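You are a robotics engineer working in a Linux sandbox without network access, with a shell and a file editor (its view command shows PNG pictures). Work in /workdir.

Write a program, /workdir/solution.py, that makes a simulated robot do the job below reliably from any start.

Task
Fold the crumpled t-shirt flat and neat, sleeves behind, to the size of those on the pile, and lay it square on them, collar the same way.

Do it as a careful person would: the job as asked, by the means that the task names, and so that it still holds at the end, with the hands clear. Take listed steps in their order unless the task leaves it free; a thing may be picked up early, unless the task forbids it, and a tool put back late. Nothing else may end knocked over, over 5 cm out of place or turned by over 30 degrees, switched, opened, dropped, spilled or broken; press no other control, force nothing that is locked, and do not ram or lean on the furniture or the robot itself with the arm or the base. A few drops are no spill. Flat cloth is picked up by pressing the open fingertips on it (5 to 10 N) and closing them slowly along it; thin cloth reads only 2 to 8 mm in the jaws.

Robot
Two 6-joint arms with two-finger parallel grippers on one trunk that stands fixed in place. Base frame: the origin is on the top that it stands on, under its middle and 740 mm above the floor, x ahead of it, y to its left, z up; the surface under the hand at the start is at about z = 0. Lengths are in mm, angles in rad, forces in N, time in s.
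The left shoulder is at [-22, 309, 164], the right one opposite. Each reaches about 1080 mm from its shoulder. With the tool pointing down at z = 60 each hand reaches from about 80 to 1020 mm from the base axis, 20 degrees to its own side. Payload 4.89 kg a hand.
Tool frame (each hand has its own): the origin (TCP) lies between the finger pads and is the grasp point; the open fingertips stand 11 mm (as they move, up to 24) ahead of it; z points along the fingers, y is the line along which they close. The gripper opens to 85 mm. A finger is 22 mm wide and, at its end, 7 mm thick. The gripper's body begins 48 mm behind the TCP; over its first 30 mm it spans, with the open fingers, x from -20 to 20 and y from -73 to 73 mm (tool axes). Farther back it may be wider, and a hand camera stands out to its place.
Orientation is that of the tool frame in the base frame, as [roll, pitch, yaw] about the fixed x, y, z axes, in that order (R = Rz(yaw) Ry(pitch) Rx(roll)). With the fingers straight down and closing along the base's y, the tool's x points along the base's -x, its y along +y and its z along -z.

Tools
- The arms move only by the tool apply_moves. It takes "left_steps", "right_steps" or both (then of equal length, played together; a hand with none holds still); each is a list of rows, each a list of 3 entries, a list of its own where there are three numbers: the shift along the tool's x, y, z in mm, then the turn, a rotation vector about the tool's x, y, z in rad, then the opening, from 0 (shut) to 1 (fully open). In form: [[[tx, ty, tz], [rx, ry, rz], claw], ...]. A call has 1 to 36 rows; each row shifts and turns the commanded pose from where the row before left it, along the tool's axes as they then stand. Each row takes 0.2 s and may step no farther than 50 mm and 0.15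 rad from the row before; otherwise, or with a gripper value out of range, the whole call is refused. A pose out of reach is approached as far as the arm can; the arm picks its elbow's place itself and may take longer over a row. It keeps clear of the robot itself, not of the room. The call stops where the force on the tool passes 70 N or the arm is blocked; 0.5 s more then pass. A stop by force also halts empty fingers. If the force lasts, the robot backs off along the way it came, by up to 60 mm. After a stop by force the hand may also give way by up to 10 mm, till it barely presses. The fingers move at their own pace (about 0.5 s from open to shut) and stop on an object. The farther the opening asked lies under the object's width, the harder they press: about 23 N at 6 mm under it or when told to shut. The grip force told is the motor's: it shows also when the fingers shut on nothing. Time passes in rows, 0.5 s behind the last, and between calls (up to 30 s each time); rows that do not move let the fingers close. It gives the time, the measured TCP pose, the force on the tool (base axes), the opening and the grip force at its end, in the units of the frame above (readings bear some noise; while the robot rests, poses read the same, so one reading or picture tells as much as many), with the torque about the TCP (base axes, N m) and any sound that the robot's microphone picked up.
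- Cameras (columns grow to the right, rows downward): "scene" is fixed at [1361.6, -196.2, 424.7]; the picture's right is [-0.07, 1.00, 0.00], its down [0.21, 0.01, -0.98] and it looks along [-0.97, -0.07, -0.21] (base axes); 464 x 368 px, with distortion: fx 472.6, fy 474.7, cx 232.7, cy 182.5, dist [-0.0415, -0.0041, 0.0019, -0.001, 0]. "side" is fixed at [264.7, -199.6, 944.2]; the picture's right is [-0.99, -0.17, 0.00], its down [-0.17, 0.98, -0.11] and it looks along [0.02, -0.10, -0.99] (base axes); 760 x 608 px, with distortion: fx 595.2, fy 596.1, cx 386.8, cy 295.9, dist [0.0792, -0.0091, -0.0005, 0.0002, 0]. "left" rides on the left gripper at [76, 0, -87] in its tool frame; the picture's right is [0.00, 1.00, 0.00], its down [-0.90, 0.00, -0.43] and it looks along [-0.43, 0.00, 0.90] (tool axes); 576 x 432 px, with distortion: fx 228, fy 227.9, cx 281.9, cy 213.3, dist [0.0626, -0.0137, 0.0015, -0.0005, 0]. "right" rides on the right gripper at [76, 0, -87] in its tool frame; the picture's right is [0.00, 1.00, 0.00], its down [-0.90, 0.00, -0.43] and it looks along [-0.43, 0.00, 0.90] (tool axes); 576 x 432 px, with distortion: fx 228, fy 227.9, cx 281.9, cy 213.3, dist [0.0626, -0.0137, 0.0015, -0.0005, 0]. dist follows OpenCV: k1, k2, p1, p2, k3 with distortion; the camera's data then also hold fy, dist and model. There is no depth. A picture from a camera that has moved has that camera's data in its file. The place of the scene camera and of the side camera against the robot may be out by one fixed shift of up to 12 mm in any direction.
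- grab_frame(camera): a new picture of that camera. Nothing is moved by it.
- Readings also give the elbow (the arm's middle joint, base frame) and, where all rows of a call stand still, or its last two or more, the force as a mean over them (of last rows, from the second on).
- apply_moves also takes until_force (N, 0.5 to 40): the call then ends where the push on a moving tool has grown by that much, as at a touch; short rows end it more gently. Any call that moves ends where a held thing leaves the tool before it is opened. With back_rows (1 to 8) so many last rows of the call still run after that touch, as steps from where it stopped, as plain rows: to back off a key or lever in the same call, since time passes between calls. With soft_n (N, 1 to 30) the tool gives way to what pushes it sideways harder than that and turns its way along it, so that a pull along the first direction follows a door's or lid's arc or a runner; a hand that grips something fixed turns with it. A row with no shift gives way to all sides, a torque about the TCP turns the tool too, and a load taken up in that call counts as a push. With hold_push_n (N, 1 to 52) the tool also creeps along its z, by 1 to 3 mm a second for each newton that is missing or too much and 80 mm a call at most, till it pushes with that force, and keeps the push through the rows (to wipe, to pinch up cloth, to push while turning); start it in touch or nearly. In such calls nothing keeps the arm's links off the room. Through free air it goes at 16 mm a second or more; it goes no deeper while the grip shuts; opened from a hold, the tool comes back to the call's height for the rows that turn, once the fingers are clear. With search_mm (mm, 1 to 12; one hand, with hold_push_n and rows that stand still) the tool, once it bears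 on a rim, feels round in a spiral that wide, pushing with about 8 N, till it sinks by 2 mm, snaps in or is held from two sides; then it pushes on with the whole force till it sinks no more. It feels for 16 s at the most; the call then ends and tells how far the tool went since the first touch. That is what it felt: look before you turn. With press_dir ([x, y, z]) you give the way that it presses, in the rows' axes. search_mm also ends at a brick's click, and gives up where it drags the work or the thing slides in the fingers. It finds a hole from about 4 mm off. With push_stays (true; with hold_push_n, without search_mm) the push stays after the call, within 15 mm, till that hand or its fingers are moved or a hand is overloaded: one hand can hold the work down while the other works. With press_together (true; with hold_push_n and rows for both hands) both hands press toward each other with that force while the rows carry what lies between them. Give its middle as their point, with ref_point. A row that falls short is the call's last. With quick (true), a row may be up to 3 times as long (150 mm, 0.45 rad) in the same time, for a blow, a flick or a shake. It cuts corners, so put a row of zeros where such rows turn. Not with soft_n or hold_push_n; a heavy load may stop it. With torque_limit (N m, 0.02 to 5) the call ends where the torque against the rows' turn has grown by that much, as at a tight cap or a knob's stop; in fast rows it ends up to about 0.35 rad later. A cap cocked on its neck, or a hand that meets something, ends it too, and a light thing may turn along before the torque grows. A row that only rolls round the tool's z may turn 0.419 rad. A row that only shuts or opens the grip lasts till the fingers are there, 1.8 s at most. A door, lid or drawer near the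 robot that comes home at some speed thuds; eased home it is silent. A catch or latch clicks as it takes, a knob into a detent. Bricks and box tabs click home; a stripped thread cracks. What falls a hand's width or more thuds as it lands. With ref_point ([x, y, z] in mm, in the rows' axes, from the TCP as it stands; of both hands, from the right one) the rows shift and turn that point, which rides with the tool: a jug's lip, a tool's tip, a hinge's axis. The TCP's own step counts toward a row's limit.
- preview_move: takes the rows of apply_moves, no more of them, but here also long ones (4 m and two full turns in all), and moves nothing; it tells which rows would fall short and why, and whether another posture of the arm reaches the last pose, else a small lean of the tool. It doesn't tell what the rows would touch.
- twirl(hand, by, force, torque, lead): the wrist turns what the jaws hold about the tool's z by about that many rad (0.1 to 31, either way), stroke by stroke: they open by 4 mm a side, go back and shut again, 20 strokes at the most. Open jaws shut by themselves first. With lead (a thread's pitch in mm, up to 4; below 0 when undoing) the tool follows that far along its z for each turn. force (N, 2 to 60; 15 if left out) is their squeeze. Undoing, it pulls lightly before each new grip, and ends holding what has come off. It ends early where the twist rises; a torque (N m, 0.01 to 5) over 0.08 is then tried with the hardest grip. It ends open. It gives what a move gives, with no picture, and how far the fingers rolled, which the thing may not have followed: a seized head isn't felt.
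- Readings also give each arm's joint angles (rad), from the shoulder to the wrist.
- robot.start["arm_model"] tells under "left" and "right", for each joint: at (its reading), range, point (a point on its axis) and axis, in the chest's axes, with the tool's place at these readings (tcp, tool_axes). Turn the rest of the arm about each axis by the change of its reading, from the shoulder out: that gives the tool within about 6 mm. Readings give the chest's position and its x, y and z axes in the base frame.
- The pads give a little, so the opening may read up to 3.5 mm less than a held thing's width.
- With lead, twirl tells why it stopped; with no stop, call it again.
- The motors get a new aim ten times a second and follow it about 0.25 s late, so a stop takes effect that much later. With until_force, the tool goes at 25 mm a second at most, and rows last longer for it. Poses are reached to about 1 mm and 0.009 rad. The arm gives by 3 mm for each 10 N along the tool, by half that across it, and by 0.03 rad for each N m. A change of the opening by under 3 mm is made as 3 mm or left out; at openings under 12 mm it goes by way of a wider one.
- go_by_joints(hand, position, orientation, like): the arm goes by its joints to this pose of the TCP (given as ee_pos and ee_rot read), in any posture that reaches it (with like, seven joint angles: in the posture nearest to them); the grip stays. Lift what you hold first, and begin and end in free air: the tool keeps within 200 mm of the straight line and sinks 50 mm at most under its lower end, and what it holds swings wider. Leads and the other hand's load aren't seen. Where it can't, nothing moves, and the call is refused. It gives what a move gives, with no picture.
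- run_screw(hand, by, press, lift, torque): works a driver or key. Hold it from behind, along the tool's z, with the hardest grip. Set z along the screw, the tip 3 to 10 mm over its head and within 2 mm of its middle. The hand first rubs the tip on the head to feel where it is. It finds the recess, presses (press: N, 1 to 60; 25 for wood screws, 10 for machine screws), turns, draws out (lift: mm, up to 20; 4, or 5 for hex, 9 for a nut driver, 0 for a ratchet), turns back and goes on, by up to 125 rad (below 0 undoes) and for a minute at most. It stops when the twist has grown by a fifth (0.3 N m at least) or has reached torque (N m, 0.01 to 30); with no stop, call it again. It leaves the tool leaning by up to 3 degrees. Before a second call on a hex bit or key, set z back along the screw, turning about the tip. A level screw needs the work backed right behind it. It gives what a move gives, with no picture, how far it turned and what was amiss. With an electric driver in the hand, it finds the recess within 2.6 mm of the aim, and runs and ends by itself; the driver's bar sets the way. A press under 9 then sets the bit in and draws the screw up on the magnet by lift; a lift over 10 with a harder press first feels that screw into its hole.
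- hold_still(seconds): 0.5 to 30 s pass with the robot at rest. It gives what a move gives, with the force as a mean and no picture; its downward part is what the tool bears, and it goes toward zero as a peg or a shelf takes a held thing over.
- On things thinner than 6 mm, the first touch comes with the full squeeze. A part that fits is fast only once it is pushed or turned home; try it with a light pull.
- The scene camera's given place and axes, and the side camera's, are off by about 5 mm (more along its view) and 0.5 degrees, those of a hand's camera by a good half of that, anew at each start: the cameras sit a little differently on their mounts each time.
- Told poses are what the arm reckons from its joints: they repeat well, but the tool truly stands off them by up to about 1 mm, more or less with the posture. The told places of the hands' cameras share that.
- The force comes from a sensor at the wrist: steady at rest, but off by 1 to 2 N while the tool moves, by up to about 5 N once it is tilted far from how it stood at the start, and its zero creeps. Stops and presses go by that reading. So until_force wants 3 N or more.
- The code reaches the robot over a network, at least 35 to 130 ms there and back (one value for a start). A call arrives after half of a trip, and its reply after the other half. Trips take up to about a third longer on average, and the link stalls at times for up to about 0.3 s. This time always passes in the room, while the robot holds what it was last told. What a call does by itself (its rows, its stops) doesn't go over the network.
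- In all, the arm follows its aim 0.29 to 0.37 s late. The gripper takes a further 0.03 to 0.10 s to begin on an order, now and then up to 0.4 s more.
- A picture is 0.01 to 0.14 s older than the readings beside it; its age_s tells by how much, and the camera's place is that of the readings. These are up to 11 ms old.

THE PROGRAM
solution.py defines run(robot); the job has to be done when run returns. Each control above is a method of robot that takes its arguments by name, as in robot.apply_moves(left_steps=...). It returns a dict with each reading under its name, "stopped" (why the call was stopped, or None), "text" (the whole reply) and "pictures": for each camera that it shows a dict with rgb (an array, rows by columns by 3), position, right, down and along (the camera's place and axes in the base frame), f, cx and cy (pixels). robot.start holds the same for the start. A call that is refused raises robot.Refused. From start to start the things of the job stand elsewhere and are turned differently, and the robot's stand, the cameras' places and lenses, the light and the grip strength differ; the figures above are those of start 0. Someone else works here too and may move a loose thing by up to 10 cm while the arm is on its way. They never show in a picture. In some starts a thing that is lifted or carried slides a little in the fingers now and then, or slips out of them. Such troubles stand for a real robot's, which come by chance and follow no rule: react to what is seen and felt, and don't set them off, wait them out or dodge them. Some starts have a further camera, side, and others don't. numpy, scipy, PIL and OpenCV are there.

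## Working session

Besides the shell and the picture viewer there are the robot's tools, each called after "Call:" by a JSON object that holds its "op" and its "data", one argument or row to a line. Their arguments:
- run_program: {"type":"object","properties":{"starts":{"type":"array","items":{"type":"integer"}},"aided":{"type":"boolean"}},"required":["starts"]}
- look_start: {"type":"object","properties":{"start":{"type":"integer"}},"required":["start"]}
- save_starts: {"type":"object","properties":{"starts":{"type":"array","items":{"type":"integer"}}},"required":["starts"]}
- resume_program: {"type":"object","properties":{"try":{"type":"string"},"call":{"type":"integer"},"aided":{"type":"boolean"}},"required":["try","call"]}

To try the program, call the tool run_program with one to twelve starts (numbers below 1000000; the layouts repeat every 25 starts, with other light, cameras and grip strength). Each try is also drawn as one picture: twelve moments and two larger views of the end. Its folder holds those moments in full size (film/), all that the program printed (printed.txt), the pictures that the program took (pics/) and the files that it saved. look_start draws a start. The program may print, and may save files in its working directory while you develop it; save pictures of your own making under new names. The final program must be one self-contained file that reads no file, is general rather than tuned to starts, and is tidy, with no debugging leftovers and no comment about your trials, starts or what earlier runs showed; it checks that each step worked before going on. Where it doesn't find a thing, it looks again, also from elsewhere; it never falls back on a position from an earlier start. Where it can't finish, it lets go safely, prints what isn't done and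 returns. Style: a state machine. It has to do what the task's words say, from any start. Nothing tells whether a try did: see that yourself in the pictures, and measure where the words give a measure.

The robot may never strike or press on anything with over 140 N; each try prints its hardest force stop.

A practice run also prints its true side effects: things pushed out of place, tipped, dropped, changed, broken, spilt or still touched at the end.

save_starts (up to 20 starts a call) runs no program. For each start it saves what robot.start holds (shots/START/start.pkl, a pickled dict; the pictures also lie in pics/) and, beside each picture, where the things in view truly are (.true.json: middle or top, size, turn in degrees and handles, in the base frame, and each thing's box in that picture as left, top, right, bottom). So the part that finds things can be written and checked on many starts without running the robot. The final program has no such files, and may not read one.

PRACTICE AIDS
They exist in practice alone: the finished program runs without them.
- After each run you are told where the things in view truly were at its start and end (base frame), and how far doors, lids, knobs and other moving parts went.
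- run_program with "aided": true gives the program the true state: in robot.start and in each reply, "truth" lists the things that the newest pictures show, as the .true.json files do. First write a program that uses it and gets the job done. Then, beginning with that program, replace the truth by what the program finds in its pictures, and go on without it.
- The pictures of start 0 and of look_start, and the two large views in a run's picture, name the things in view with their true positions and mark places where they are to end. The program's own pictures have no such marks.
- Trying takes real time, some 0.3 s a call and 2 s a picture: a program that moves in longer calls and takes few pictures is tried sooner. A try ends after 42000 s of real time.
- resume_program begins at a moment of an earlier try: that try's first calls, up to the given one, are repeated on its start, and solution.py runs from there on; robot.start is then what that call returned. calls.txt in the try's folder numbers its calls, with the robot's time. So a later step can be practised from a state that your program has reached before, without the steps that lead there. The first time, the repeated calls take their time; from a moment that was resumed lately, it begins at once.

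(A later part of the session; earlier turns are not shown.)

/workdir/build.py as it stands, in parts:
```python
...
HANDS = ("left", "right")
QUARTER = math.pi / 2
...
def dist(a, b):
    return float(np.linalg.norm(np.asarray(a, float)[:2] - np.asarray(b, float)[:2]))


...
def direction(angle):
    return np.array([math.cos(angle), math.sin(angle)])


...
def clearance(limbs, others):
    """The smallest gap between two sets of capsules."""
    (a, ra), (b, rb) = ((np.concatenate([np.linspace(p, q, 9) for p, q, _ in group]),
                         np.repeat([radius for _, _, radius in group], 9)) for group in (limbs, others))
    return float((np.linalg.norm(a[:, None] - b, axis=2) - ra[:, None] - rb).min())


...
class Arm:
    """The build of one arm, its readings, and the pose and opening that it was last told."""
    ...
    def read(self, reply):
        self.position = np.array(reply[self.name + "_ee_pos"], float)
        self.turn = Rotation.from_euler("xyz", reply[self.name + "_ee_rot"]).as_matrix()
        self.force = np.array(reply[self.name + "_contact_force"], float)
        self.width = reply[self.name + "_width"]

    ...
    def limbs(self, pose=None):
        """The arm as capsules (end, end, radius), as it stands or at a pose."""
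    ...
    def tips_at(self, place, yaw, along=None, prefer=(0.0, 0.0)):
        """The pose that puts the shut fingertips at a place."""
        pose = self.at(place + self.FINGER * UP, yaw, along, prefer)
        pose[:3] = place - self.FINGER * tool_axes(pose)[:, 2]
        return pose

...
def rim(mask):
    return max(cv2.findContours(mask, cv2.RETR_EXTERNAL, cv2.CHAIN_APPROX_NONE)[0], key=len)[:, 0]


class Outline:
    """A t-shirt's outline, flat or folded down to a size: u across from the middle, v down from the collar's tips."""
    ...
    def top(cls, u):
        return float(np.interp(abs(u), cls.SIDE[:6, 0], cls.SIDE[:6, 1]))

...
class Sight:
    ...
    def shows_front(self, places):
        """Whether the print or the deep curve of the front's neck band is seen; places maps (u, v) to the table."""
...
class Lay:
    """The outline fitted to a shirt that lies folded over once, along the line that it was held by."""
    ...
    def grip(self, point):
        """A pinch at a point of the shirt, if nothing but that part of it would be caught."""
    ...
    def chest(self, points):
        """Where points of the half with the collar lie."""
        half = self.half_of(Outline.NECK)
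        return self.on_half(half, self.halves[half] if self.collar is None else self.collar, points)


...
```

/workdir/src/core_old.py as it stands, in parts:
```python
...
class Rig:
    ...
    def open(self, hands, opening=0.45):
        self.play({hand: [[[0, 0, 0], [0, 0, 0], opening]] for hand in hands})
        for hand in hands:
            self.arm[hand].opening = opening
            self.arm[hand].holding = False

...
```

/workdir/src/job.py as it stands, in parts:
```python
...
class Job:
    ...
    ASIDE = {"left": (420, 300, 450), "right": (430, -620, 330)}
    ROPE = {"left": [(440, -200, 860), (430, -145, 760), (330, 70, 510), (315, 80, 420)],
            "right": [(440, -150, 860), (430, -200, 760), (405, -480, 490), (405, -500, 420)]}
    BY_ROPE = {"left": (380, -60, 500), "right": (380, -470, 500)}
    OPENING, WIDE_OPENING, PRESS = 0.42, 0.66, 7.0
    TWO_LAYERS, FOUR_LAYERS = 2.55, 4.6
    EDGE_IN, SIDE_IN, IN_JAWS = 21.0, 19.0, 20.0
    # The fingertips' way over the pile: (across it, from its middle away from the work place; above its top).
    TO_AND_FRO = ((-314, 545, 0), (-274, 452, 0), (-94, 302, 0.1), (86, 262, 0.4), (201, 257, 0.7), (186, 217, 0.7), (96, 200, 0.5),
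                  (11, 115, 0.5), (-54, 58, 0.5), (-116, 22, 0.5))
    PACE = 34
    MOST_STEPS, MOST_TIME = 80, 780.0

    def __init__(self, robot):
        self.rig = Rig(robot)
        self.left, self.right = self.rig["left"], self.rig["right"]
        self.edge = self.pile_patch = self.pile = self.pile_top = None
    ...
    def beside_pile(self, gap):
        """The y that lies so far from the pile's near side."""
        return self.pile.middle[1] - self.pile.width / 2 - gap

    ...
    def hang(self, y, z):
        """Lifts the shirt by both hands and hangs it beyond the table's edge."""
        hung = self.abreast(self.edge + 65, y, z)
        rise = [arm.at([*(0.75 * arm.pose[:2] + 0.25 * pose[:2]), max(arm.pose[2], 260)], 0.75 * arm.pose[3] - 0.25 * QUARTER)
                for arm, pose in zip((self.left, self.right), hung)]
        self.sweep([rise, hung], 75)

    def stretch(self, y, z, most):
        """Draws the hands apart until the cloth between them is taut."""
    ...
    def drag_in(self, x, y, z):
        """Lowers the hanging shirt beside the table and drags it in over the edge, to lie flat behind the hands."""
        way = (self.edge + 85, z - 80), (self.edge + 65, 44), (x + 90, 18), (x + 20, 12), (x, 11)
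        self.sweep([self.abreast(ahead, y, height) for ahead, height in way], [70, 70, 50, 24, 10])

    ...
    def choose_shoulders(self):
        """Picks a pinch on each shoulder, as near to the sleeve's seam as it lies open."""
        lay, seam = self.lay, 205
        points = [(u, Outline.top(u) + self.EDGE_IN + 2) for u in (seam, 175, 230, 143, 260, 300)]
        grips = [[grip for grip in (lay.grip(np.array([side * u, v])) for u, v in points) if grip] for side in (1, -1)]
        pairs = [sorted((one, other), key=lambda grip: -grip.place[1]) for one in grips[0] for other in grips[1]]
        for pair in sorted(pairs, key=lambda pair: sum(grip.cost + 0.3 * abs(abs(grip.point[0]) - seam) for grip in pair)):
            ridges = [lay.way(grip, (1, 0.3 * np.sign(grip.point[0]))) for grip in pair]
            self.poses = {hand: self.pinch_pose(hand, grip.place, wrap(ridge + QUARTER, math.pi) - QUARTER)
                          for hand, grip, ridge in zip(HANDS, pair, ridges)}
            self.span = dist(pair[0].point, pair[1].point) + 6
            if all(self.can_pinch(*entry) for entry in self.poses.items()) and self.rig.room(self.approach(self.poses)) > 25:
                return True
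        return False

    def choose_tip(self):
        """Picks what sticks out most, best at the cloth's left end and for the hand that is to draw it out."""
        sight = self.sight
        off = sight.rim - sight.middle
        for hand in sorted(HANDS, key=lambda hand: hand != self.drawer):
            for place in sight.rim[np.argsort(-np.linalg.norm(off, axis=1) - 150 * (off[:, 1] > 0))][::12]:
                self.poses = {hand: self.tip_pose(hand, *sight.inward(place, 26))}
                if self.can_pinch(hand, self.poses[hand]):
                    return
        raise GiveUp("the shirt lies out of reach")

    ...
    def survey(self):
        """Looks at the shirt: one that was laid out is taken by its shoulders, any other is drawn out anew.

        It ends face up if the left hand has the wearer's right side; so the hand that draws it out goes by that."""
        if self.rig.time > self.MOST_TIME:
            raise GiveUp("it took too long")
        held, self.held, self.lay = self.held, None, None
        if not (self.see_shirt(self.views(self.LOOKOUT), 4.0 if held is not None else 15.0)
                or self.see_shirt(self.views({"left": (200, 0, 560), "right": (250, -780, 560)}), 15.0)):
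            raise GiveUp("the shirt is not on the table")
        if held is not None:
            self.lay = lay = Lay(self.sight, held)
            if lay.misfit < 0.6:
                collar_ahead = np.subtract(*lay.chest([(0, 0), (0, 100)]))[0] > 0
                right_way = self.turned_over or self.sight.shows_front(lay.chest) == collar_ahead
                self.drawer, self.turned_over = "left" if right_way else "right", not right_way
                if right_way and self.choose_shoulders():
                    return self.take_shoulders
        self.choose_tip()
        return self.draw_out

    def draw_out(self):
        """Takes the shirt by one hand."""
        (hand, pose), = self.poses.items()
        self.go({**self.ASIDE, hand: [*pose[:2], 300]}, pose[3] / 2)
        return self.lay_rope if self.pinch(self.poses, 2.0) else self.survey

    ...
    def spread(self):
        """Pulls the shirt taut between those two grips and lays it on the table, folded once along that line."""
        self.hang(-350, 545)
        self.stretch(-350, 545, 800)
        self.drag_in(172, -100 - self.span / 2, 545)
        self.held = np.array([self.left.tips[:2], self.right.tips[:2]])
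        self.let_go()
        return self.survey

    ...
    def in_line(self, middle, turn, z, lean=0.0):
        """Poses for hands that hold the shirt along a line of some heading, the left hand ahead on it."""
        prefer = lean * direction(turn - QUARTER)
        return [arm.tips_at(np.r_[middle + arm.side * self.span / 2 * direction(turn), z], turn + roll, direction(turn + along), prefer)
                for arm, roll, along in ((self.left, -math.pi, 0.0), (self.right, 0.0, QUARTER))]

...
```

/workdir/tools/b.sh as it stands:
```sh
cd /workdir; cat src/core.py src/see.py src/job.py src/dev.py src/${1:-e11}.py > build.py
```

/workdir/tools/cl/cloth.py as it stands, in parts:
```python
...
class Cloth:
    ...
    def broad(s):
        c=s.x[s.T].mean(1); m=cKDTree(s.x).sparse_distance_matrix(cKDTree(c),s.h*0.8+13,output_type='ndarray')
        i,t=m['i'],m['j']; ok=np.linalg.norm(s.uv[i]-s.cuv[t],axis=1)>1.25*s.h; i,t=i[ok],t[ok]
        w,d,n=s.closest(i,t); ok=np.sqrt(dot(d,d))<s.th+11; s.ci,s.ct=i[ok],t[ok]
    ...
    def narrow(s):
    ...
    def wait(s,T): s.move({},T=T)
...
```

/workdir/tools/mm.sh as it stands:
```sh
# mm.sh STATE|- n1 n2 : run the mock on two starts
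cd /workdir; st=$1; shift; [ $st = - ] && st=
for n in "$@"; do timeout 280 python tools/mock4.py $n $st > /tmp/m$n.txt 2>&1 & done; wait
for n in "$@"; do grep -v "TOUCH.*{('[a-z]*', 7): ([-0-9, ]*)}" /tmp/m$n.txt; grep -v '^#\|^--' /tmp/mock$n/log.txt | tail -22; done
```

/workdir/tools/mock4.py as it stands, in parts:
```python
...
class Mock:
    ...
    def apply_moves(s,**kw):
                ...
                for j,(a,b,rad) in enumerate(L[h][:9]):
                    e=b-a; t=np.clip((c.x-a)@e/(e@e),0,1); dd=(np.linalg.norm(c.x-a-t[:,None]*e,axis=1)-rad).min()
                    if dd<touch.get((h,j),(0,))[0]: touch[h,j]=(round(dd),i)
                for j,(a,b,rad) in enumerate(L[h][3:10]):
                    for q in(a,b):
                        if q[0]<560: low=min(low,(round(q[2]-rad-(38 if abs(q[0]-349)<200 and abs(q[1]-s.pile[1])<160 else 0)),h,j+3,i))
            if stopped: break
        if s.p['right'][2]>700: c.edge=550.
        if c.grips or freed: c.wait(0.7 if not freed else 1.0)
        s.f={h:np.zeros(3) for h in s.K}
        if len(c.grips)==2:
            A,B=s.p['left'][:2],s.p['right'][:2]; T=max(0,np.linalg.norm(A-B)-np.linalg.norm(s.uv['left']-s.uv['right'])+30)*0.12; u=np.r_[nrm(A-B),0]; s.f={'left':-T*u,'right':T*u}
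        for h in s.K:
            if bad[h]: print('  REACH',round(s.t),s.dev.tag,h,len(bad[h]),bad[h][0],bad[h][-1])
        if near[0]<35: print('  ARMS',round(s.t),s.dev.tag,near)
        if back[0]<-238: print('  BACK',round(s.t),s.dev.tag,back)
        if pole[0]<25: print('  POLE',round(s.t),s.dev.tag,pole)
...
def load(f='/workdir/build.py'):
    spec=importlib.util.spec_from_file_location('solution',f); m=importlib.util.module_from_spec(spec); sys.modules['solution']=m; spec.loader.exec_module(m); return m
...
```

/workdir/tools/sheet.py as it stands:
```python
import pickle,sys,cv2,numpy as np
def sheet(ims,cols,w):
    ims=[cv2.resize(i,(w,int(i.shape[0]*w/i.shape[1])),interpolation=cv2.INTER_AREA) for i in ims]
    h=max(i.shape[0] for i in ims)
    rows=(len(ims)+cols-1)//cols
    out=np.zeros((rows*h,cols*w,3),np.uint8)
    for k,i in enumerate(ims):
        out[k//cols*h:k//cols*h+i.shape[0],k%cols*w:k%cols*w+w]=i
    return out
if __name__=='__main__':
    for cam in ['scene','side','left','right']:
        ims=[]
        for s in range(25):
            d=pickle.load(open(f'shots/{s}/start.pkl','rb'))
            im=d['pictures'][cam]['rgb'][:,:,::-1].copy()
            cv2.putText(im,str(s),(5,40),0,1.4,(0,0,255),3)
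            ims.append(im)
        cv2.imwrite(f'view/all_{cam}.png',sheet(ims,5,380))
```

```bash
cd /workdir; python tools/show.py 3 640 /tmp/mock2/v03.jpg /tmp/mock2/v04.jpg /tmp/mock2/v07.jpg /tmp/mock3/v03.jpg /tmp/mock3/v05.jpg /tmp/mock3/v07.jpg; cat tools/show.py
```

```text
import sys,glob,pickle,cv2,numpy as np
sys.path.insert(0,'/workdir/tools')
from sheet import sheet
def load(f):
    if f.endswith('.pkl'):
        p=pickle.load(open(f,'rb')); return (cv2.imdecode(p['png'],1) if 'png' in p else p['rgb'])[:,:,::-1].copy()
    return cv2.imread(f)
if __name__=='__main__':
    cols=int(sys.argv[1]); w=int(sys.argv[2]); ims=[]
    for f in sys.argv[3:]:
        im=load(f); im=cv2.resize(im,(w,int(im.shape[0]*w/im.shape[1])),interpolation=cv2.INTER_AREA if im.shape[1]>w else cv2.INTER_CUBIC)
        t=f.split('/'); cv2.putText(im,(t[1] if len(t)>2 else '')+' '+t[-1][:-4],(3,14),0,0.45,(0,0,255),1); ims.append(im)
    cv2.imwrite('/workdir/view/a.png',sheet(ims,cols,w))
```

View /workdir/view/a.png

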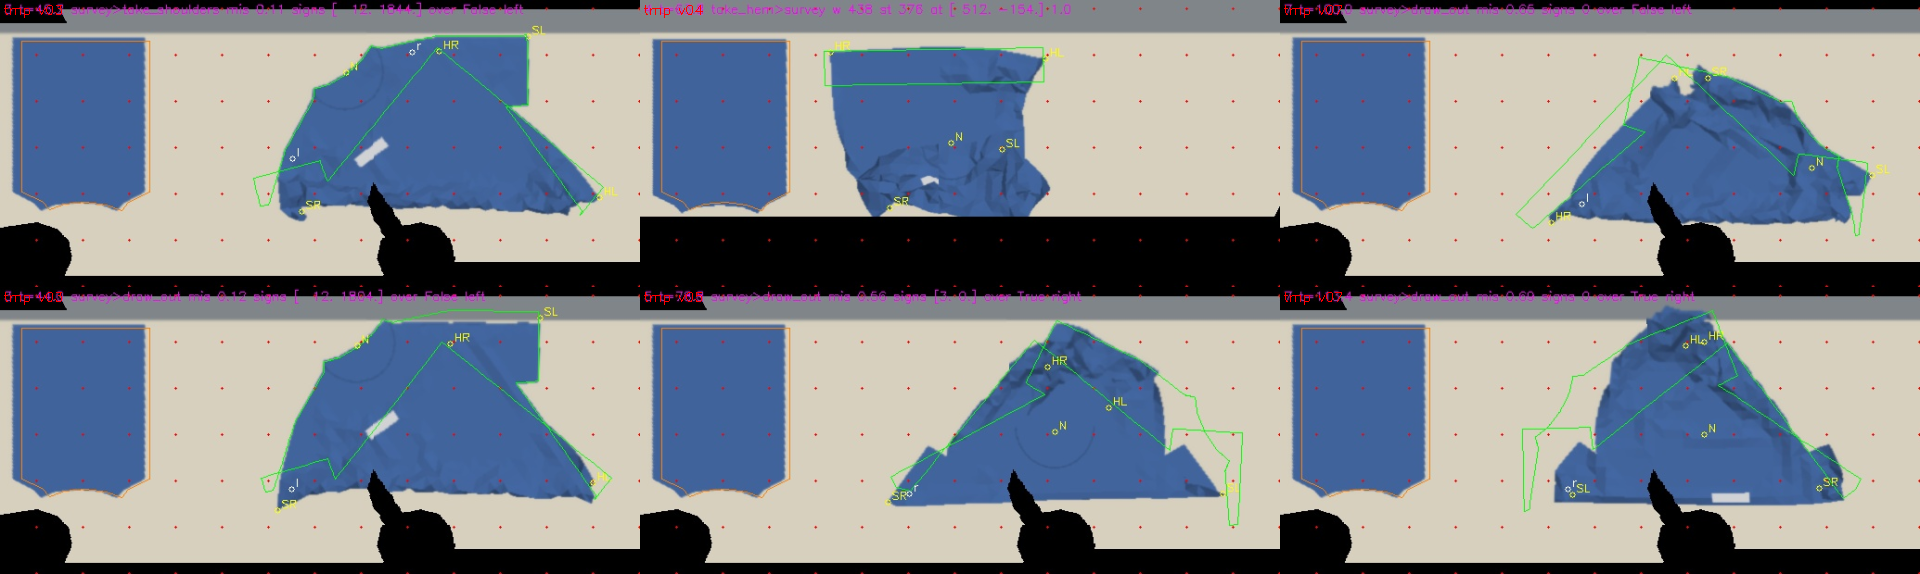

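```bash
cd /workdir; python - <<'E'
s=open('src/job.py').read()
s=s.replace("""        points = [(u, Outline.top(u) + self.EDGE_IN + 2) for u in (seam, 175, 230, 143, 260, 300)]
        grips = [[grip for grip in (lay.grip(np.array([side * u, v])) for u, v in points) if grip] for side in (1, -1)]
        pairs = [sorted((one, other), key=lambda grip: -grip.place[1]) for one in grips[0] for other in grips[1]]
        for pair in sorted(pairs, key=lambda pair: sum(grip.cost + 0.3 * abs(abs(grip.point[0]) - seam) for grip in pair)):
""","""        points = [(u, Outline.top(u) + depth) for depth in (23, 48, 75) for u in (seam, 175, 230, 260, 300)]
        grips = [[grip for grip in (lay.grip(np.array([side * u, v])) for u, v in points) if grip and grip.place[0] < self.edge - 18]
                 for side in (1, -1)]
        pairs = [sorted((one, other), key=lambda grip: -grip.place[1]) for one in grips[0] for other in grips[1]]
        for pair in sorted(pairs, key=lambda pair: sum(grip.cost + 0.3 * dist(np.abs(grip.point), points[0]) for grip in pair))[:60]:
""")
s=s.replace('''    def choose_tip(self):
        """Picks what sticks out most, best at the cloth's left end and for the hand that is to draw it out."""
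        sight = self.sight
        off = sight.rim - sight.middle
        for hand in sorted(HANDS, key=lambda hand: hand != self.drawer):
            for place in sight.rim[np.argsort(-np.linalg.norm(off, axis=1) - 150 * (off[:, 1] > 0))][::12]:
''','''    def choose_tip(self, worth):
        """Picks the place of the cloth's rim that is worth most, best for the hand that is to draw it out."""
        sight = self.sight
        for hand in sorted(HANDS, key=lambda hand: hand != self.drawer):
            for place in sight.rim[np.argsort(-worth)][::12]:
''')
a=s.index("        if held is not None:\n            self.lay");b=s.index("    def draw_out")
s=s[:a]+'''        rim, off = self.sight.rim, self.sight.rim - self.sight.middle
        worth = np.linalg.norm(off, axis=1) + 150 * (off[:, 1] > 0)
        if held is not None:
            self.lay = lay = Lay(self.sight, held)
            worth = np.linalg.norm(rim[:, None] - held, axis=2).min(1)
            if lay.misfit < 0.5:
                collar_ahead = np.subtract(*lay.chest([(0, 0), (0, 100)]))[0] > 0
                right_way = self.turned_over or self.sight.shows_front(lay.chest) == collar_ahead
                self.turned_over = not right_way
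                if right_way and self.choose_shoulders():
                    return self.take_shoulders
                hips = [lay.place((u, 560)) for u in (Outline.HALF, -Outline.HALF)]
                left_end = dist(hips[0], held[0]) < dist(hips[0], held[1])
                self.drawer = "left" if left_end == right_way else "right"
                worth = -np.linalg.norm(rim - hips[0], axis=1)
        self.choose_tip(worth)
        return self.draw_out

'''+s[b:]
open('src/job.py','w').write(s)
E
sh tools/b.sh; sh tools/mm.sh - 0 1;  sh tools/mm.sh survey 2 3 >/dev/null; sh tools/mm.sh - 2 3
```

```text
> 9 survey
> 10 draw_out
  pinch 19 draw_out right [416. -34.] [[222.0, 525.0]]
> 19 lay_rope
> 25 take_tail
  pinch 32 take_tail left [ 458. -194.] [[-308.0, 167.0], [-277.0, 120.0]]
> 32 spread
> 42 survey
> 45 draw_out
  pinch 52 draw_out left [ 457. -393.] [[129.0, 64.0], [-236.0, 575.0]]
> 52 lay_rope
> 58 take_tail
  ARMS 61 take_tail (3, 6, [315.0, 80.0, 420.0], [212.0, 42.0, 160.0], (3, 9, 7), [[-1.57, -0.0, -0.0], [-0.37, -0.0, 0.0]])
  TOUCH 61 take_tail {('right', 7): (-40, 9), ('right', 8): (-18, 9), ('right', 6): (-6, 10)}
  pinch 65 take_tail right [212.  42.] [[226.0, 370.0], [225.0, 522.0]]
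  TOUCH 65 take_tail {('right', 6): (-7, 8), ('right', 7): (-42, 8), ('right', 8): (-20, 8)}
> 65 spread
  ARMS 68 spread (34, 2, [368.0, 40.0, 420.0], [287.0, -72.0, 201.0], (34, 9, 7), [[-1.57, -0.0, -0.0], [-0.59, -0.0, 0.0]])
  TOUCH 68 spread {('right', 7): (-26, 0), ('right', 8): (-4, 0)}
  TOUCH 76 spread {('right', 7): (-12, 22), ('right', 8): (-10, 22)}
  TOUCH 77 spread {('right', 7): (-12, 0), ('right', 8): (-10, 0)}
> 77 survey
> 80 draw_out
  pinch 88 draw_out left [528. -96.] [[-308.0, 206.0], [-265.0, 142.0]]
> 88 lay_rope
> 94 take_tail
  TOUCH 96 take_tail {('right', 8): (0, 9)}
  pinch 100 take_tail right [ 432. -136.] [[209.0, 644.0]]
  TOUCH 100 take_tail {('right', 8): (-3, 8)}
> 100 spread
> 112 survey
  TOUCH 115 survey {('right', 0): (-1, 10)}
> 115 draw_out
start 0 sim time 115 real 96
Tue Dec 29 20:06:45 2026
layout 0
   pile [[348. 294.]] -0.0 277 365 top 38.0 edge 550.0
   1 t=10.4 survey>draw_out
   2 t=31.6 take_tail>spread
   halves [[0.91, 35.0, 351.0], [0.95, 19.0, 322.0]] 0.97 span 448.01789597896004
   3 t=44.6 survey>draw_out mis 0.19 signs [  11. 1824.] over False left
   4 t=65.0 take_tail>spread
   halves [[-2.38, 132.0, 166.0], [-2.34, 132.0, 242.0]] 0.985 span 357.78615577567143
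   5 t=79.6 survey>draw_out mis 0.74 signs 0 over False left
   6 t=100.0 take_tail>spread
   halves [[-3.05, -7.0, 332.0], [-3.06, 42.0, 332.0]] 1.0 span 709.6521931512112
   7 t=115.4 survey>draw_out mis 0.93 signs 0 over False left
END Enough()
Tue Dec 29 20:08:21 2026
> 9 survey
> 10 draw_out
  pinch 19 draw_out right [328.  14.] [[222.0, 546.0]]
> 19 lay_rope
> 25 take_tail
  pinch 31 take_tail left [ 456. -192.] [[-348.0, 189.0]]
> 31 spread
> 41 survey
> 44 take_shoulders
  ARMS 47 take_shoulders (30, 8, [287.0, -184.0, 70.0], [502.0, -563.0, 70.0], (30, 9, 1), [[-0.66, 0.0, 0.0], [-1.24, -0.0, 0.0]])
  pinch 51 take_shoulders left [ 287. -184.] [[-218.0, 105.0]]
  pinch 51 take_shoulders right [ 502. -563.] [[229.0, 142.0]]
> 51 show_hem
> 61 take_hem
  pinch 70 take_hem left [413.  19.] [[-215.0, 649.0], [-215.0, 617.0]]
  pinch 70 take_hem right [ 383. -409.] [[215.0, 639.0]]
> 70 lay_by_hem
> 78 take_waist
  pinch 88 take_waist left [404.  83.] [[-215.0, 383.0]]
  pinch 97 take_waist right [ 404. -323.] [[215.0, 394.0]]
> 97 fold_across
> 105 take_side
  pinch 119 take_side left [492. -99.] [[-149.0, 56.0]]
  pinch 119 take_side right [205. -73.] [[-172.0, 362.0], [-172.0, 405.0]]
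  pinch 125 take_side left [483. -98.] [[-118.0, 64.0], [-150.0, 64.0]]
> 125 turn_about
  ARMS 131 turn_about (-14, 12, [466.0, -147.0, 604.0], [197.0, -123.0, 609.0], (-14, 5, 7), [[3.05, 0.64, -0.04], [-0.09, -0.0, 0.0]])
> 131 stack
  ARMS 139 stack (-2, 26, [225.0, 379.0, 257.0], [498.0, 378.0, 261.0], (-2, 7, 6), [[0.0, -0.56, 0.48], [-3.14, -0.0, 0.5]])
  TOUCH 139 stack {('left', 0): (-9, 25)}
> 142 inspect
> 145 None
start 1 sim time 145 real 113
Tue Dec 29 20:06:45 2026
layout 1
   pile [[348. 294.]] -0.0 277 365 top 38.0 edge 550.0
   1 t=10.4 survey>draw_out
   2 t=31.0 take_tail>spread
   halves [[0.93, 64.0, 365.0], [0.95, 63.0, 339.0]] 0.97 span 443.13025075985604
   3 t=44.0 survey>take_shoulders mis 0.19 signs [  12. 1952.] over False right
   4 t=70.0 take_hem>lay_by_hem w 467 st 474 at [ 419. -197.] -4.1
   5 t=96.6 take_waist>fold_across sides [ 222. -222.] depths [21. 21.]
   fold [ 193. -247.] 3.2
   6 t=124.6 take_side>turn_about w 466 st 386 l 336 sk -0.146 as 33 mis 9.9 sg [   2. 1964.]
   pile [[347. 294.]] 0.0 277 363 top 38.0 edge 550.0
FINAL {'centre': [304.0, -154.0, 16.0], 'lies_open': 0, 'own_corners': [[378.0, 343.0, 53.0], [407.0, 263.0, 45.0], [266.0, 219.0, 53.0], [372.0, 341.0, 53.0]], 'neck': [162.0, 289.0, 40.0], 'box': [[154.0, 169.0, 27.0], [514.0, 422.0, 117.0]]}
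Tue Dec 29 20:08:38 2026
> 9 survey
> 10 draw_out
  BACK 13 draw_out (-240, 'right', [197.0, -233.0, 374.0])
  POLE 15 draw_out (13, 'right', [144.0, -94.0, 30.0])
  pinch 18 draw_out right [144. -94.] [[225.0, 564.0]]
  POLE 18 draw_out (12, 'right', [144.0, -94.0, 25.0])
> 18 lay_rope
> 24 take_tail
  pinch 31 take_tail left [ 522. -264.] [[-300.0, 192.0], [-311.0, 162.0]]
> 31 spread
> 42 survey
> 45 take_shoulders
  pinch 51 take_shoulders left [ 277. -151.] [[-193.0, 106.0]]
  pinch 51 take_shoulders right [ 515. -443.] [[179.0, 72.0]]
> 51 show_hem
  TOUCH 60 show_hem {('right', 1): (-47, 20), ('right', 0): (-13, 21)}
> 61 take_hem
> 64 survey
> 65 draw_out
  pinch 73 draw_out right [464.  42.] [[-204.0, 628.0]]
> 73 lay_rope
> 80 take_tail
  pinch 86 take_tail left [ 338. -218.] [[145.0, 64.0], [157.0, 121.0], [193.0, 117.0], [215.0, 74.0]]
> 86 spread
  TOUCH 97 spread {('right', 0): (0, 0)}
> 97 survey
> 100 draw_out
  ARMS 102 draw_out (-79, 4, [174.0, -394.0, 300.0], [430.0, -620.0, 330.0], (-79, 6, 2), [[-0.38, 0.0, -0.08], [-0.38, -0.0, 0.0]])
  POLE 102 draw_out (11, 'left', [174.0, -394.0, 300.0])
  ARMS 104 draw_out (-107, 5, [174.0, -394.0, 30.0], [430.0, -620.0, 330.0], (-107, 6, 2), [[-0.76, 0.0, -0.0], [-0.38, -0.0, 0.0]])
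  POLE 104 draw_out (-3, 'left', [174.0, -394.0, 30.0])
  pinch 108 draw_out left [ 174. -394.] [[-36.0, 312.0], [29.0, 369.0]]
  ARMS 108 draw_out (-109, 8, [174.0, -394.0, 25.0], [430.0, -620.0, 330.0], (-109, 6, 2), [[-0.76, 0.0, -0.0], [-0.38, -0.0, 0.0]])
  POLE 108 draw_out (-4, 'left', [174.0, -394.0, 25.0])
> 108 lay_rope
  ARMS 111 lay_rope (-75, 0, [201.0, -375.0, 96.0], [430.0, -620.0, 330.0], (-75, 8, 1), [[-0.76, 0.0, -0.01], [-0.38, -0.0, 0.0]])
  POLE 111 lay_rope (12, 'left', [201.0, -375.0, 96.0])
  TOUCH 111 lay_rope {('right', 1): (-48, 2), ('right', 2): (-24, 1), ('right', 0): (-34, 3)}
> 114 take_tail
> 115 survey
> 117 draw_out
start 2 sim time 117 real 93
Tue Dec 29 20:08:42 2026
layout 2
   pile [[348. 294.]] -0.0 277 365 top 38.0 edge 550.0
   1 t=10.4 survey>draw_out
   2 t=31.2 take_tail>spread
   halves [[0.9, 34.0, 378.0], [0.9, 34.0, 352.0]] 0.985 span 386.2317819485361
   3 t=45.2 survey>take_shoulders mis 0.11 signs [  12. 1844.] over False right
   4 t=63.8 take_hem>survey w 443 st 370 at [ 505. -150.] 2.3
   5 t=65.2 survey>draw_out
   6 t=86.2 take_tail>spread
   halves [[-0.68, 35.0, 351.0], [-0.68, 10.0, 390.0]] 0.97 span 683.8499611868182
   7 t=100.4 survey>draw_out mis 0.41 signs [3. 0.] over True left
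   8 t=116.8 survey>draw_out
END Enough()
Tue Dec 29 20:10:15 2026
> 9 survey
> 10 draw_out
  pinch 19 draw_out right [370.   2.] [[222.0, 589.0]]
> 19 lay_rope
> 25 take_tail
  pinch 31 take_tail left [ 412. -132.] [[-348.0, 189.0]]
> 31 spread
> 41 survey
> 44 take_shoulders
  pinch 50 take_shoulders left [ 312. -175.] [[-193.0, 96.0]]
  pinch 50 take_shoulders right [ 507. -597.] [[257.0, 181.0]]
> 50 show_hem
> 60 take_hem
> 63 survey
> 64 draw_out
  pinch 72 draw_out right [228.  78.] [[-236.0, 149.0], [-279.0, 181.0], [-322.0, 192.0], [-302.0, 272.0]]
> 72 lay_rope
> 78 take_tail
  pinch 85 take_tail left [ 404. -310.] [[97.0, 639.0], [161.0, 649.0]]
> 85 spread
> 96 survey
  TOUCH 99 survey {('right', 0): (-4, 10)}
> 99 draw_out
  TOUCH 101 draw_out {('right', 0): (-4, 4)}
  TOUCH 103 draw_out {('right', 0): (-4, 5)}
  pinch 107 draw_out right [ 516. -404.] [[279.0, 192.0]]
  TOUCH 107 draw_out {('right', 0): (-4, 8)}
> 107 lay_rope
  TOUCH 110 lay_rope {('right', 0): (-4, 0)}
> 113 take_tail
  pinch 119 take_tail left [ 374. -326.] [[-189.0, 639.0]]
> 119 spread
> 132 survey
> 135 draw_out
start 3 sim time 135 real 111
Tue Dec 29 20:08:42 2026
layout 3
   pile [[348. 294.]] -0.0 277 365 top 38.0 edge 550.0
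   1 t=10.4 survey>draw_out
   2 t=31.0 take_tail>spread
   halves [[0.92, 51.0, 392.0], [0.92, 51.0, 368.0]] 0.985 span 480.0483561369173
   3 t=44.0 survey>take_shoulders mis 0.12 signs [  12. 1804.] over False right
   4 t=62.6 take_hem>survey w 421 st 318 at [ 406. -222.] -13.3
   5 t=64.0 survey>draw_out
   6 t=85.0 take_tail>spread
   halves [[2.49, -25.0, 406.0], [2.49, -25.0, 406.0]] 1.0 span 606.0026315607233
   7 t=99.2 survey>draw_out mis 0.54 signs 0 over False right
   8 t=119.2 take_tail>spread
   halves [[-2.97, -10.0, 313.0], [-2.97, 59.0, 313.0]] 1.0 span 666.7399219191861
   9 t=135.4 survey>draw_out mis 0.85 signs 0 over False right
END Enough()
Tue Dec 29 20:10:33 2026
```

```bash
cd /workdir; python - <<'E'
import cv2,numpy as np
a=cv2.imread('/tmp/mock1/film.png')[330:990]; b=cv2.imread('/tmp/mock3/film.png')[330:660,:990]; c=cv2.imread('/tmp/mock2/film.png')[330:660,:990]
cv2.imwrite('view/a.png',np.vstack([a,np.hstack([b,c])]))
E
```

```text
(no output)
```

View /workdir/view/a.png

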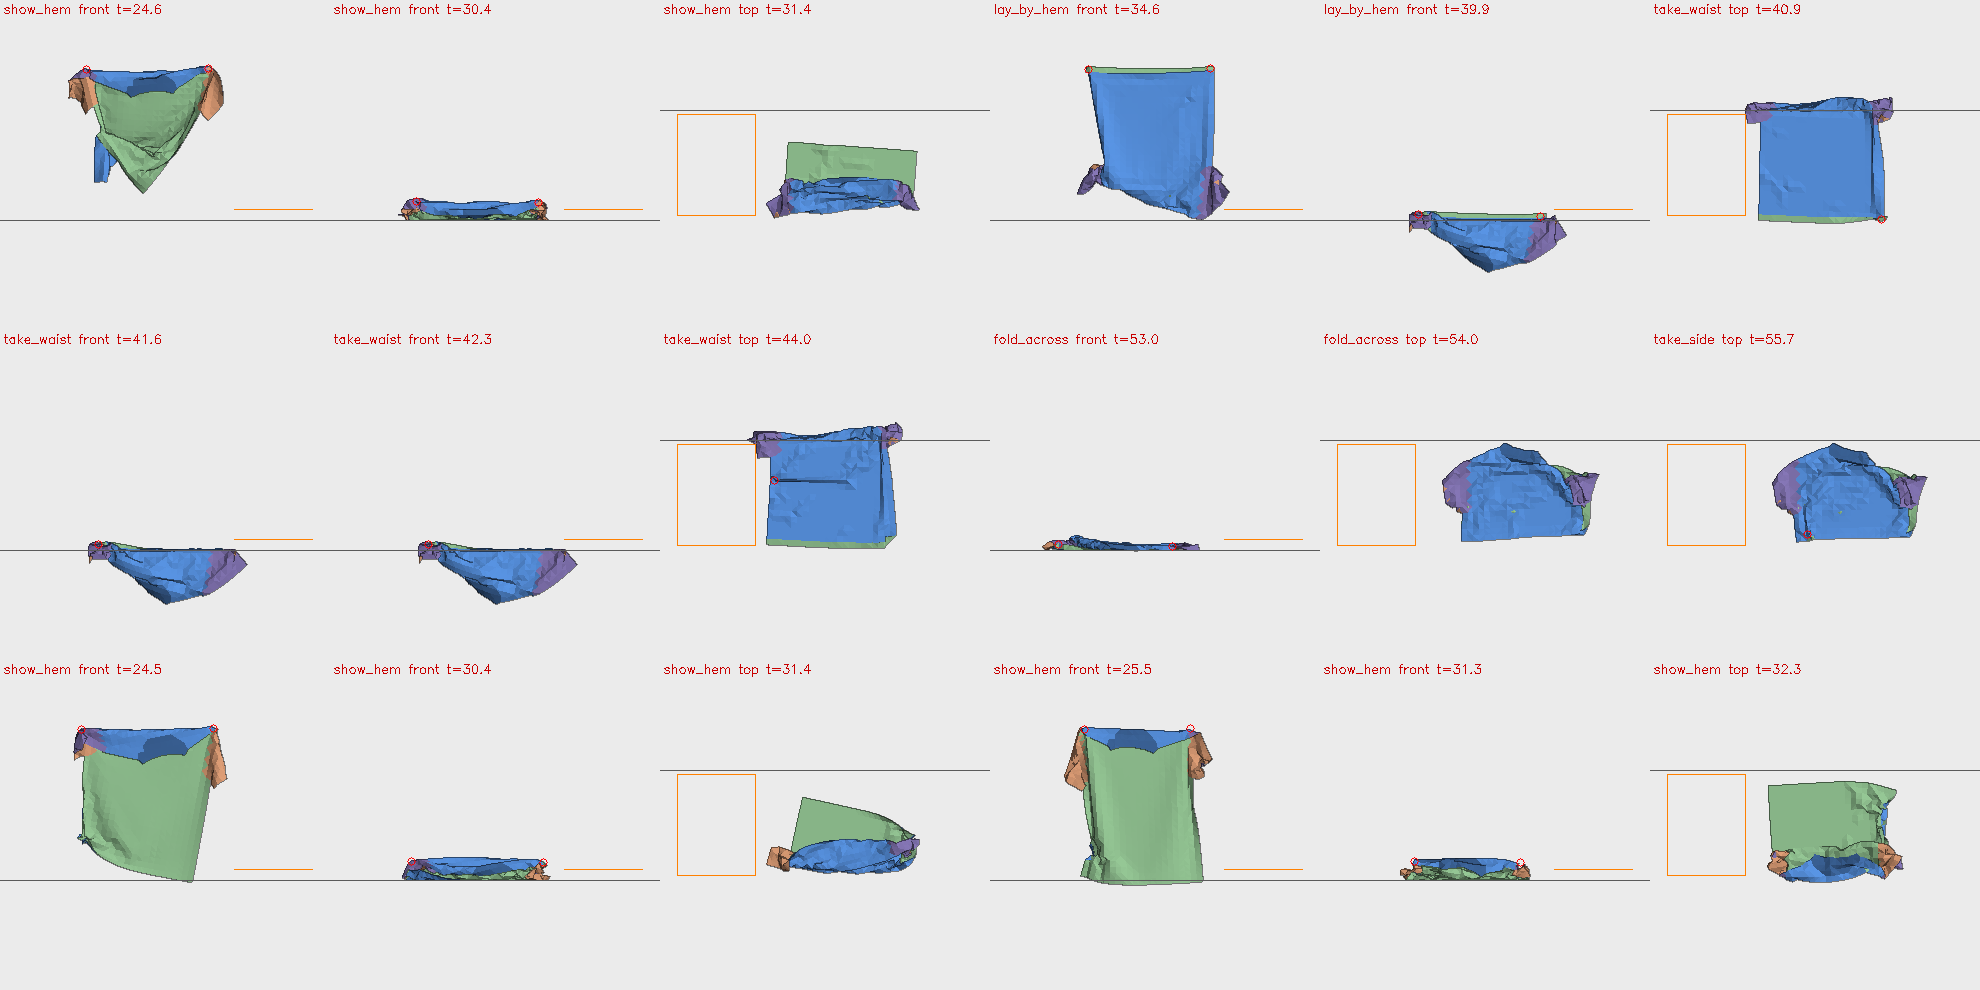

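```bash
cd /workdir; python - <<'E'
s=open('tools/mock4.py').read()
s=s.replace("        if c.grips or freed: c.wait(","""        if len(c.grips)==2 and s.dev.tag in('show_hem','lay_by_hem') and s.p['left'][2]>500:
            b=c.broad; c.broad=lambda:None; c.ci=c.ct=np.zeros(0,int); c.ang=(c.ang+np.pi)%(2*np.pi)-np.pi; c.wait(0.6); del c.broad; c.broad(); c.narrow()
        if c.grips or freed: c.wait(""")
open('tools/mock4.py','w').write(s)
s=open('src/job.py').read()
s=s.replace(" for grip in pair))[:60]:"," for grip in pair)):")
s=s.replace("""        self.hang(-350, 545)
        self.stretch(-350, 545, 800)
        self.drag_in(172, -100 - self.span / 2, 545)""","""        self.hang(-320, 545)
        self.stretch(-320, 545, 800)
        self.drag_in(172, self.beside_pile(140) - self.span / 2, 545)""")
open('src/job.py','w').write(s)
E
sh tools/b.sh; cat > tools/t30.py <<'E'
import sys; sys.path.insert(0,'tools')
from mock4 import *
m=load(); d=pickle.load(open('shots/0/start.pkl','rb')); L,R=m.Arm('left',d),m.Arm('right',d); L.width=R.width=6
for xl in(225,250):
  for y,z in((380,300),(495,295),(480,255),(390,238),(305,153),(240,96),(178,60)):
    out=[]
    for ll,rl,rx in((0,0,0),(0.25,0.25,0),(0.25,0.5,0),(0.5,0.5,0),(0.5,0.5,-0.2),(0.5,0.8,0),(0.7,0.7,-0.2)):
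        a=L.tips_at(np.array([xl,y,z.__float__()]),0.,(1,0),(0,ll)); b=R.tips_at(np.array([505,y,z.__float__()]),-math.pi,(0,1),(rx,rl))
        la=L.limbs(a); e=la[1][1]
        out.append(f"{m.clearance(la,R.limbs(b)):4.0f} L{a[4]:.2f},{a[5]:.2f} R{b[5]:.2f} h{e[0]+68:.0f}")
    print(xl,y,z,' |'.join(out))
E
python tools/t30.py
```

```text
225 380 300   62 L-0.60,0.00 R0.52 h177 |  27 L-0.60,0.24 R0.52 h145 |  24 L-0.60,0.24 R0.50 h145 |   3 L-0.48,0.52 R0.50 h108 |  56 L-0.48,0.52 R0.64 h108 |  55 L-0.48,0.52 R0.80 h108 |  60 L-0.40,0.68 R0.70 h88
225 495 295  140 L-0.44,0.00 R1.04 h238 | 106 L-0.56,0.24 R1.04 h206 | 106 L-0.56,0.24 R1.04 h206 |  55 L-0.64,0.48 R1.04 h176 |  85 L-0.64,0.48 R1.16 h176 |  55 L-0.64,0.48 R1.04 h176 |  63 L-0.64,0.68 R1.16 h155
225 480 255  125 L-0.48,0.00 R0.84 h229 |  71 L-0.60,0.24 R0.84 h197 |  71 L-0.60,0.24 R0.84 h197 |  27 L-0.64,0.48 R0.84 h168 |  77 L-0.64,0.48 R1.00 h168 |  27 L-0.64,0.48 R0.84 h168 |  72 L-0.60,0.72 R1.00 h143
225 390 238   50 L-0.60,0.00 R0.44 h182 |  15 L-0.60,0.24 R0.44 h151 |  25 L-0.60,0.24 R0.50 h151 |   1 L-0.52,0.48 R0.50 h120 |  42 L-0.52,0.48 R0.56 h120 |  52 L-0.52,0.48 R0.80 h120 |  61 L-0.40,0.68 R0.70 h93
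225 305 153   -1 L-0.52,0.00 R0.00 h138 |  18 L-0.40,0.24 R0.25 h102 |  63 L-0.40,0.24 R0.50 h102 |  50 L-0.24,0.52 R0.50 h61 |  85 L-0.24,0.52 R0.50 h61 | 108 L-0.24,0.52 R0.80 h61 | 137 L-0.04,0.72 R0.70 h32
225 240 96   42 L-0.28,0.00 R0.00 h98 |  67 L-0.16,0.24 R0.25 h59 | 107 L-0.16,0.24 R0.50 h59 | 104 L0.00,0.50 R0.50 h24 | 143 L0.00,0.50 R0.50 h24 | 148 L0.00,0.50 R0.80 h24 | 140 L0.00,0.70 R0.70 h13
225 178 60  105 L0.00,0.00 R0.00 h50 |  99 L0.00,0.25 R0.25 h24 | 128 L0.00,0.25 R0.50 h24 |  96 L0.00,0.50 R0.50 h9 | 135 L0.00,0.50 R0.50 h9 | 137 L0.00,0.50 R0.80 h9 | 131 L0.00,0.70 R0.70 h1
250 380 300   72 L-0.48,0.00 R0.52 h177 |  33 L-0.48,0.24 R0.52 h145 |  30 L-0.48,0.24 R0.50 h145 |   7 L-0.40,0.48 R0.50 h113 |  63 L-0.40,0.48 R0.64 h113 |  60 L-0.40,0.48 R0.80 h113 |  58 L-0.32,0.68 R0.70 h88
250 495 295  138 L-0.32,0.00 R1.04 h239 | 109 L-0.44,0.24 R1.04 h206 | 109 L-0.44,0.24 R1.04 h206 |  57 L-0.56,0.48 R1.04 h174 |  87 L-0.56,0.48 R1.16 h174 |  57 L-0.56,0.48 R1.04 h174 |  64 L-0.56,0.68 R1.16 h153
250 480 255  124 L-0.36,0.00 R0.84 h231 |  82 L-0.48,0.24 R0.84 h197 |  82 L-0.48,0.24 R0.84 h197 |  36 L-0.52,0.48 R0.84 h167 |  89 L-0.52,0.48 R1.00 h167 |  36 L-0.52,0.48 R0.84 h167 |  71 L-0.52,0.68 R1.00 h145
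250 390 238   50 L-0.52,0.00 R0.44 h181 |  12 L-0.52,0.24 R0.44 h150 |  22 L-0.52,0.24 R0.50 h150 |   2 L-0.40,0.52 R0.50 h113 |  42 L-0.40,0.52 R0.56 h113 |  54 L-0.40,0.52 R0.80 h113 |  59 L-0.32,0.68 R0.70 h93
250 305 153    3 L-0.40,0.00 R0.00 h138 |  26 L-0.28,0.24 R0.25 h102 |  72 L-0.28,0.24 R0.50 h102 |  55 L-0.16,0.48 R0.50 h66 |  87 L-0.16,0.48 R0.50 h66 | 113 L-0.16,0.48 R0.80 h66 | 125 L0.00,0.70 R0.70 h37
250 240 96   41 L-0.20,0.00 R0.00 h98 |  75 L-0.04,0.24 R0.25 h57 | 112 L-0.04,0.24 R0.50 h57 |  82 L0.00,0.50 R0.50 h30 | 119 L0.00,0.50 R0.50 h30 | 129 L0.00,0.50 R0.80 h30 | 116 L0.00,0.70 R0.70 h18
250 178 60   82 L0.00,0.00 R0.00 h56 |  76 L0.00,0.25 R0.25 h30 | 108 L0.00,0.25 R0.50 h30 |  73 L0.00,0.50 R0.50 h14 | 111 L0.00,0.50 R0.50 h14 | 118 L0.00,0.50 R0.80 h14 | 107 L0.00,0.70 R0.70 h6
```

```bash
cd /workdir; python - <<'E'
s=open('src/job.py').read()
s=s.replace("""direction(turn + along), prefer)
                for arm, roll, along in ((self.left, -math.pi, 0.0), (self.right, 0.0, QUARTER))]""","""direction(turn + along), more * prefer)
                for arm, roll, along, more in ((self.left, -math.pi, 0.0, 1.0), (self.right, 0.0, QUARTER, 1.4))]""")
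s=s.replace("(86, 262, 0.4), (201, 257, 0.7), (186, 217, 0.7), (96, 200, 0.5)","(86, 262, 0.5), (201, 257, 0.7), (186, 217, 0.7), (96, 200, 0.6)")
open('src/job.py','w').write(s)
E
sh tools/b.sh; sh tools/mm.sh - 0 1 | grep -v '^>';  sh tools/mm.sh - 2 3 | grep -v '^>'
```

```text
  pinch 19 draw_out right [416. -34.] [[222.0, 525.0]]
  pinch 32 take_tail left [ 458. -194.] [[-308.0, 167.0], [-277.0, 120.0]]
  POLE 41 spread (19, 'left', [172.0, 15.0, 37.0])
  POLE 42 spread (19, 'left', [172.0, 15.0, 37.0])
  pinch 51 take_shoulders left [262. -51.] [[-179.0, 72.0]]
  pinch 51 take_shoulders right [ 480. -419.] [[-129.0, 660.0], [257.0, 138.0]]
  pinch 73 draw_out right [242.  16.] [[-215.0, 74.0], [-177.0, 106.0]]
  pinch 85 take_tail left [ 488. -298.] [[215.0, 639.0]]
  POLE 97 spread (19, 'left', [172.0, 15.0, 37.0])
  TOUCH 97 spread {('right', 0): (-13, 22)}
  POLE 98 spread (19, 'left', [172.0, 15.0, 37.0])
  TOUCH 98 spread {('right', 0): (-14, 0)}
  TOUCH 101 survey {('right', 0): (-26, 10), ('right', 1): (0, 1)}
  TOUCH 103 draw_out {('right', 0): (-26, 4)}
  TOUCH 105 draw_out {('right', 0): (-26, 5), ('right', 7): (-3, 5)}
  pinch 109 draw_out right [ 218. -357.] [[93.0, 376.0], [129.0, 341.0], [164.0, 305.0], [-32.0, 511.0], [0.0, 522.0]]
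  TOUCH 109 draw_out {('right', 0): (-26, 8), ('right', 7): (-10, 8)}
  TOUCH 112 lay_rope {('right', 0): (-7, 0)}
start 0 sim time 118 real 108
Tue Dec 29 20:11:35 2026
layout 0
   pile [[348. 294.]] -0.0 277 365 top 38.0 edge 550.0
   1 t=10.4 survey>draw_out
   2 t=31.6 take_tail>spread
   halves [[0.95, 46.0, 358.0], [0.95, 21.0, 322.0]] 0.97 span 444.27181885774036
   3 t=44.6 survey>take_shoulders mis 0.19 signs [  11. 1936.] over False right
   4 t=63.2 take_hem>survey w 465 st 216 at [ 337. -205.] 5.7
   5 t=64.6 survey>draw_out
   6 t=85.4 take_tail>spread
   halves [[-1.62, 14.0, 180.0], [-1.65, 14.0, 180.0]] 1.0 span 730.3872706913112
   7 t=101.4 survey>draw_out mis 1.22 signs 0 over False right
   8 t=118.2 survey>draw_out
END Enough()
Tue Dec 29 20:13:23 2026
  pinch 19 draw_out right [328.  14.] [[222.0, 546.0]]
  pinch 31 take_tail left [ 456. -192.] [[-348.0, 189.0]]
  POLE 40 spread (19, 'left', [172.0, 15.0, 37.0])
  POLE 41 spread (19, 'left', [172.0, 15.0, 37.0])
  pinch 50 take_shoulders left [280. -65.] [[-218.0, 105.0]]
  pinch 50 take_shoulders right [ 502. -447.] [[229.0, 142.0]]
  pinch 69 take_hem left [432.  13.] [[-215.0, 649.0], [-215.0, 617.0]]
  pinch 69 take_hem right [ 394. -416.] [[215.0, 639.0]]
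  pinch 87 take_waist left [404.  89.] [[-215.0, 373.0]]
  pinch 96 take_waist right [ 404. -339.] [[215.0, 394.0]]
start 1 sim time 114 real 88
Tue Dec 29 20:11:35 2026
layout 1
   pile [[348. 294.]] -0.0 277 365 top 38.0 edge 550.0
   1 t=10.4 survey>draw_out
   2 t=31.0 take_tail>spread
   halves [[0.94, 59.0, 366.0], [0.95, 59.0, 339.0]] 0.97 span 443.13025075985604
   3 t=44.0 survey>take_shoulders mis 0.19 signs [  11. 2020.] over False right
   4 t=69.2 take_hem>lay_by_hem w 469 st 476 at [ 434. -203.] -5.1
   5 t=95.8 take_waist>fold_across sides [ 238. -228.] depths [21. 21.]
   fold [ 189. -246.] 0.6
   6 t=111.0 take_side>survey w 477 st 442 l 319 sk -0.075 as -34 mis 14.1 sg 0
   pile [[347. 294.]] 0.0 277 363 top 38.0 edge 550.0
   7 t=114.2 survey>draw_out
END Enough()
Tue Dec 29 20:13:03 2026
  BACK 13 draw_out (-240, 'right', [197.0, -233.0, 374.0])
  POLE 15 draw_out (13, 'right', [144.0, -94.0, 30.0])
  pinch 18 draw_out right [144. -94.] [[225.0, 564.0]]
  POLE 18 draw_out (12, 'right', [144.0, -94.0, 25.0])
  pinch 31 take_tail left [ 522. -264.] [[-300.0, 192.0], [-311.0, 162.0]]
  POLE 41 spread (19, 'left', [172.0, 15.0, 37.0])
  POLE 42 spread (19, 'left', [172.0, 15.0, 37.0])
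  pinch 52 take_shoulders left [307. -52.] [[-179.0, 72.0]]
  pinch 52 take_shoulders right [ 516. -327.] [[179.0, 72.0]]
  TOUCH 60 show_hem {('right', 1): (-13, 19), ('right', 2): (-3, 19)}
  pinch 70 take_hem left [489.  49.] [[-215.0, 628.0]]
  pinch 70 take_hem right [ 496. -360.] [[202.0, 634.0]]
  pinch 89 take_waist left [404.  75.] [[-215.0, 373.0]]
  pinch 97 take_waist right [ 404. -353.] [[215.0, 373.0]]
start 2 sim time 115 real 86
Tue Dec 29 20:13:24 2026
layout 2
   pile [[348. 294.]] -0.0 277 365 top 38.0 edge 550.0
   1 t=10.4 survey>draw_out
   2 t=31.2 take_tail>spread
   halves [[0.89, 33.0, 378.0], [0.89, 33.0, 352.0]] 0.985 span 356.0
   3 t=45.2 survey>take_shoulders mis 0.10 signs [  12. 1924.] over False right
   4 t=70.4 take_hem>lay_by_hem w 447 st 468 at [ 514. -155.] 1.0
   5 t=97.0 take_waist>fold_across sides [ 252. -214.] depths [21. 21.]
   fold [ 200. -243.] -3.3
   6 t=112.2 take_side>survey w 471 st 110 l 347 sk 0.057 as -12 mis 3.8 sg 0
   pile [[347. 294.]] 0.0 277 363 top 38.0 edge 550.0
   7 t=115.4 survey>draw_out
END Enough()
Tue Dec 29 20:14:50 2026
  pinch 19 draw_out right [370.   2.] [[222.0, 589.0]]
  pinch 31 take_tail left [ 412. -132.] [[-348.0, 189.0]]
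  POLE 40 spread (19, 'left', [172.0, 15.0, 37.0])
  POLE 41 spread (19, 'left', [172.0, 15.0, 37.0])
  pinch 50 take_shoulders left [305. -59.] [[-193.0, 106.0], [-219.0, 94.0]]
  pinch 50 take_shoulders right [ 511. -441.] [[243.0, 156.0]]
  pinch 72 draw_out right [234.  94.] [[-257.0, 128.0], [-300.0, 181.0]]
  pinch 85 take_tail left [ 436. -236.] [[224.0, 560.0], [215.0, 633.0]]
  POLE 95 spread (19, 'left', [172.0, 15.0, 37.0])
  POLE 96 spread (19, 'left', [172.0, 15.0, 37.0])
  TOUCH 99 survey {('right', 0): (-7, 0)}
  TOUCH 101 draw_out {('right', 0): (-7, 0)}
  TOUCH 103 draw_out {('right', 0): (-7, 0)}
  pinch 106 draw_out right [ 426. -302.] [[179.0, 142.0], [-207.0, 610.0]]
  TOUCH 106 draw_out {('right', 0): (-7, 0)}
start 3 sim time 116 real 95
Tue Dec 29 20:13:24 2026
layout 3
   pile [[348. 294.]] -0.0 277 365 top 38.0 edge 550.0
   1 t=10.4 survey>draw_out
   2 t=31.0 take_tail>spread
   halves [[0.9, 23.0, 388.0], [0.91, 23.0, 346.0]] 1.0 span 472.73257648798386
   3 t=44.0 survey>take_shoulders mis 0.26 signs [   4. 1932.] over False right
   4 t=62.6 take_hem>survey w 455 st 422 at [ 414. -216.] -8.8
   5 t=64.0 survey>draw_out
   6 t=85.0 take_tail>spread
   halves [[-0.16, 34.0, 298.0], [-0.12, -23.0, 298.0]] 0.97 span 681.8138446356772
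   7 t=99.0 survey>draw_out mis 0.74 signs 0 over False right
   8 t=115.6 survey>draw_out
END Enough()
Tue Dec 29 20:14:59 2026
```

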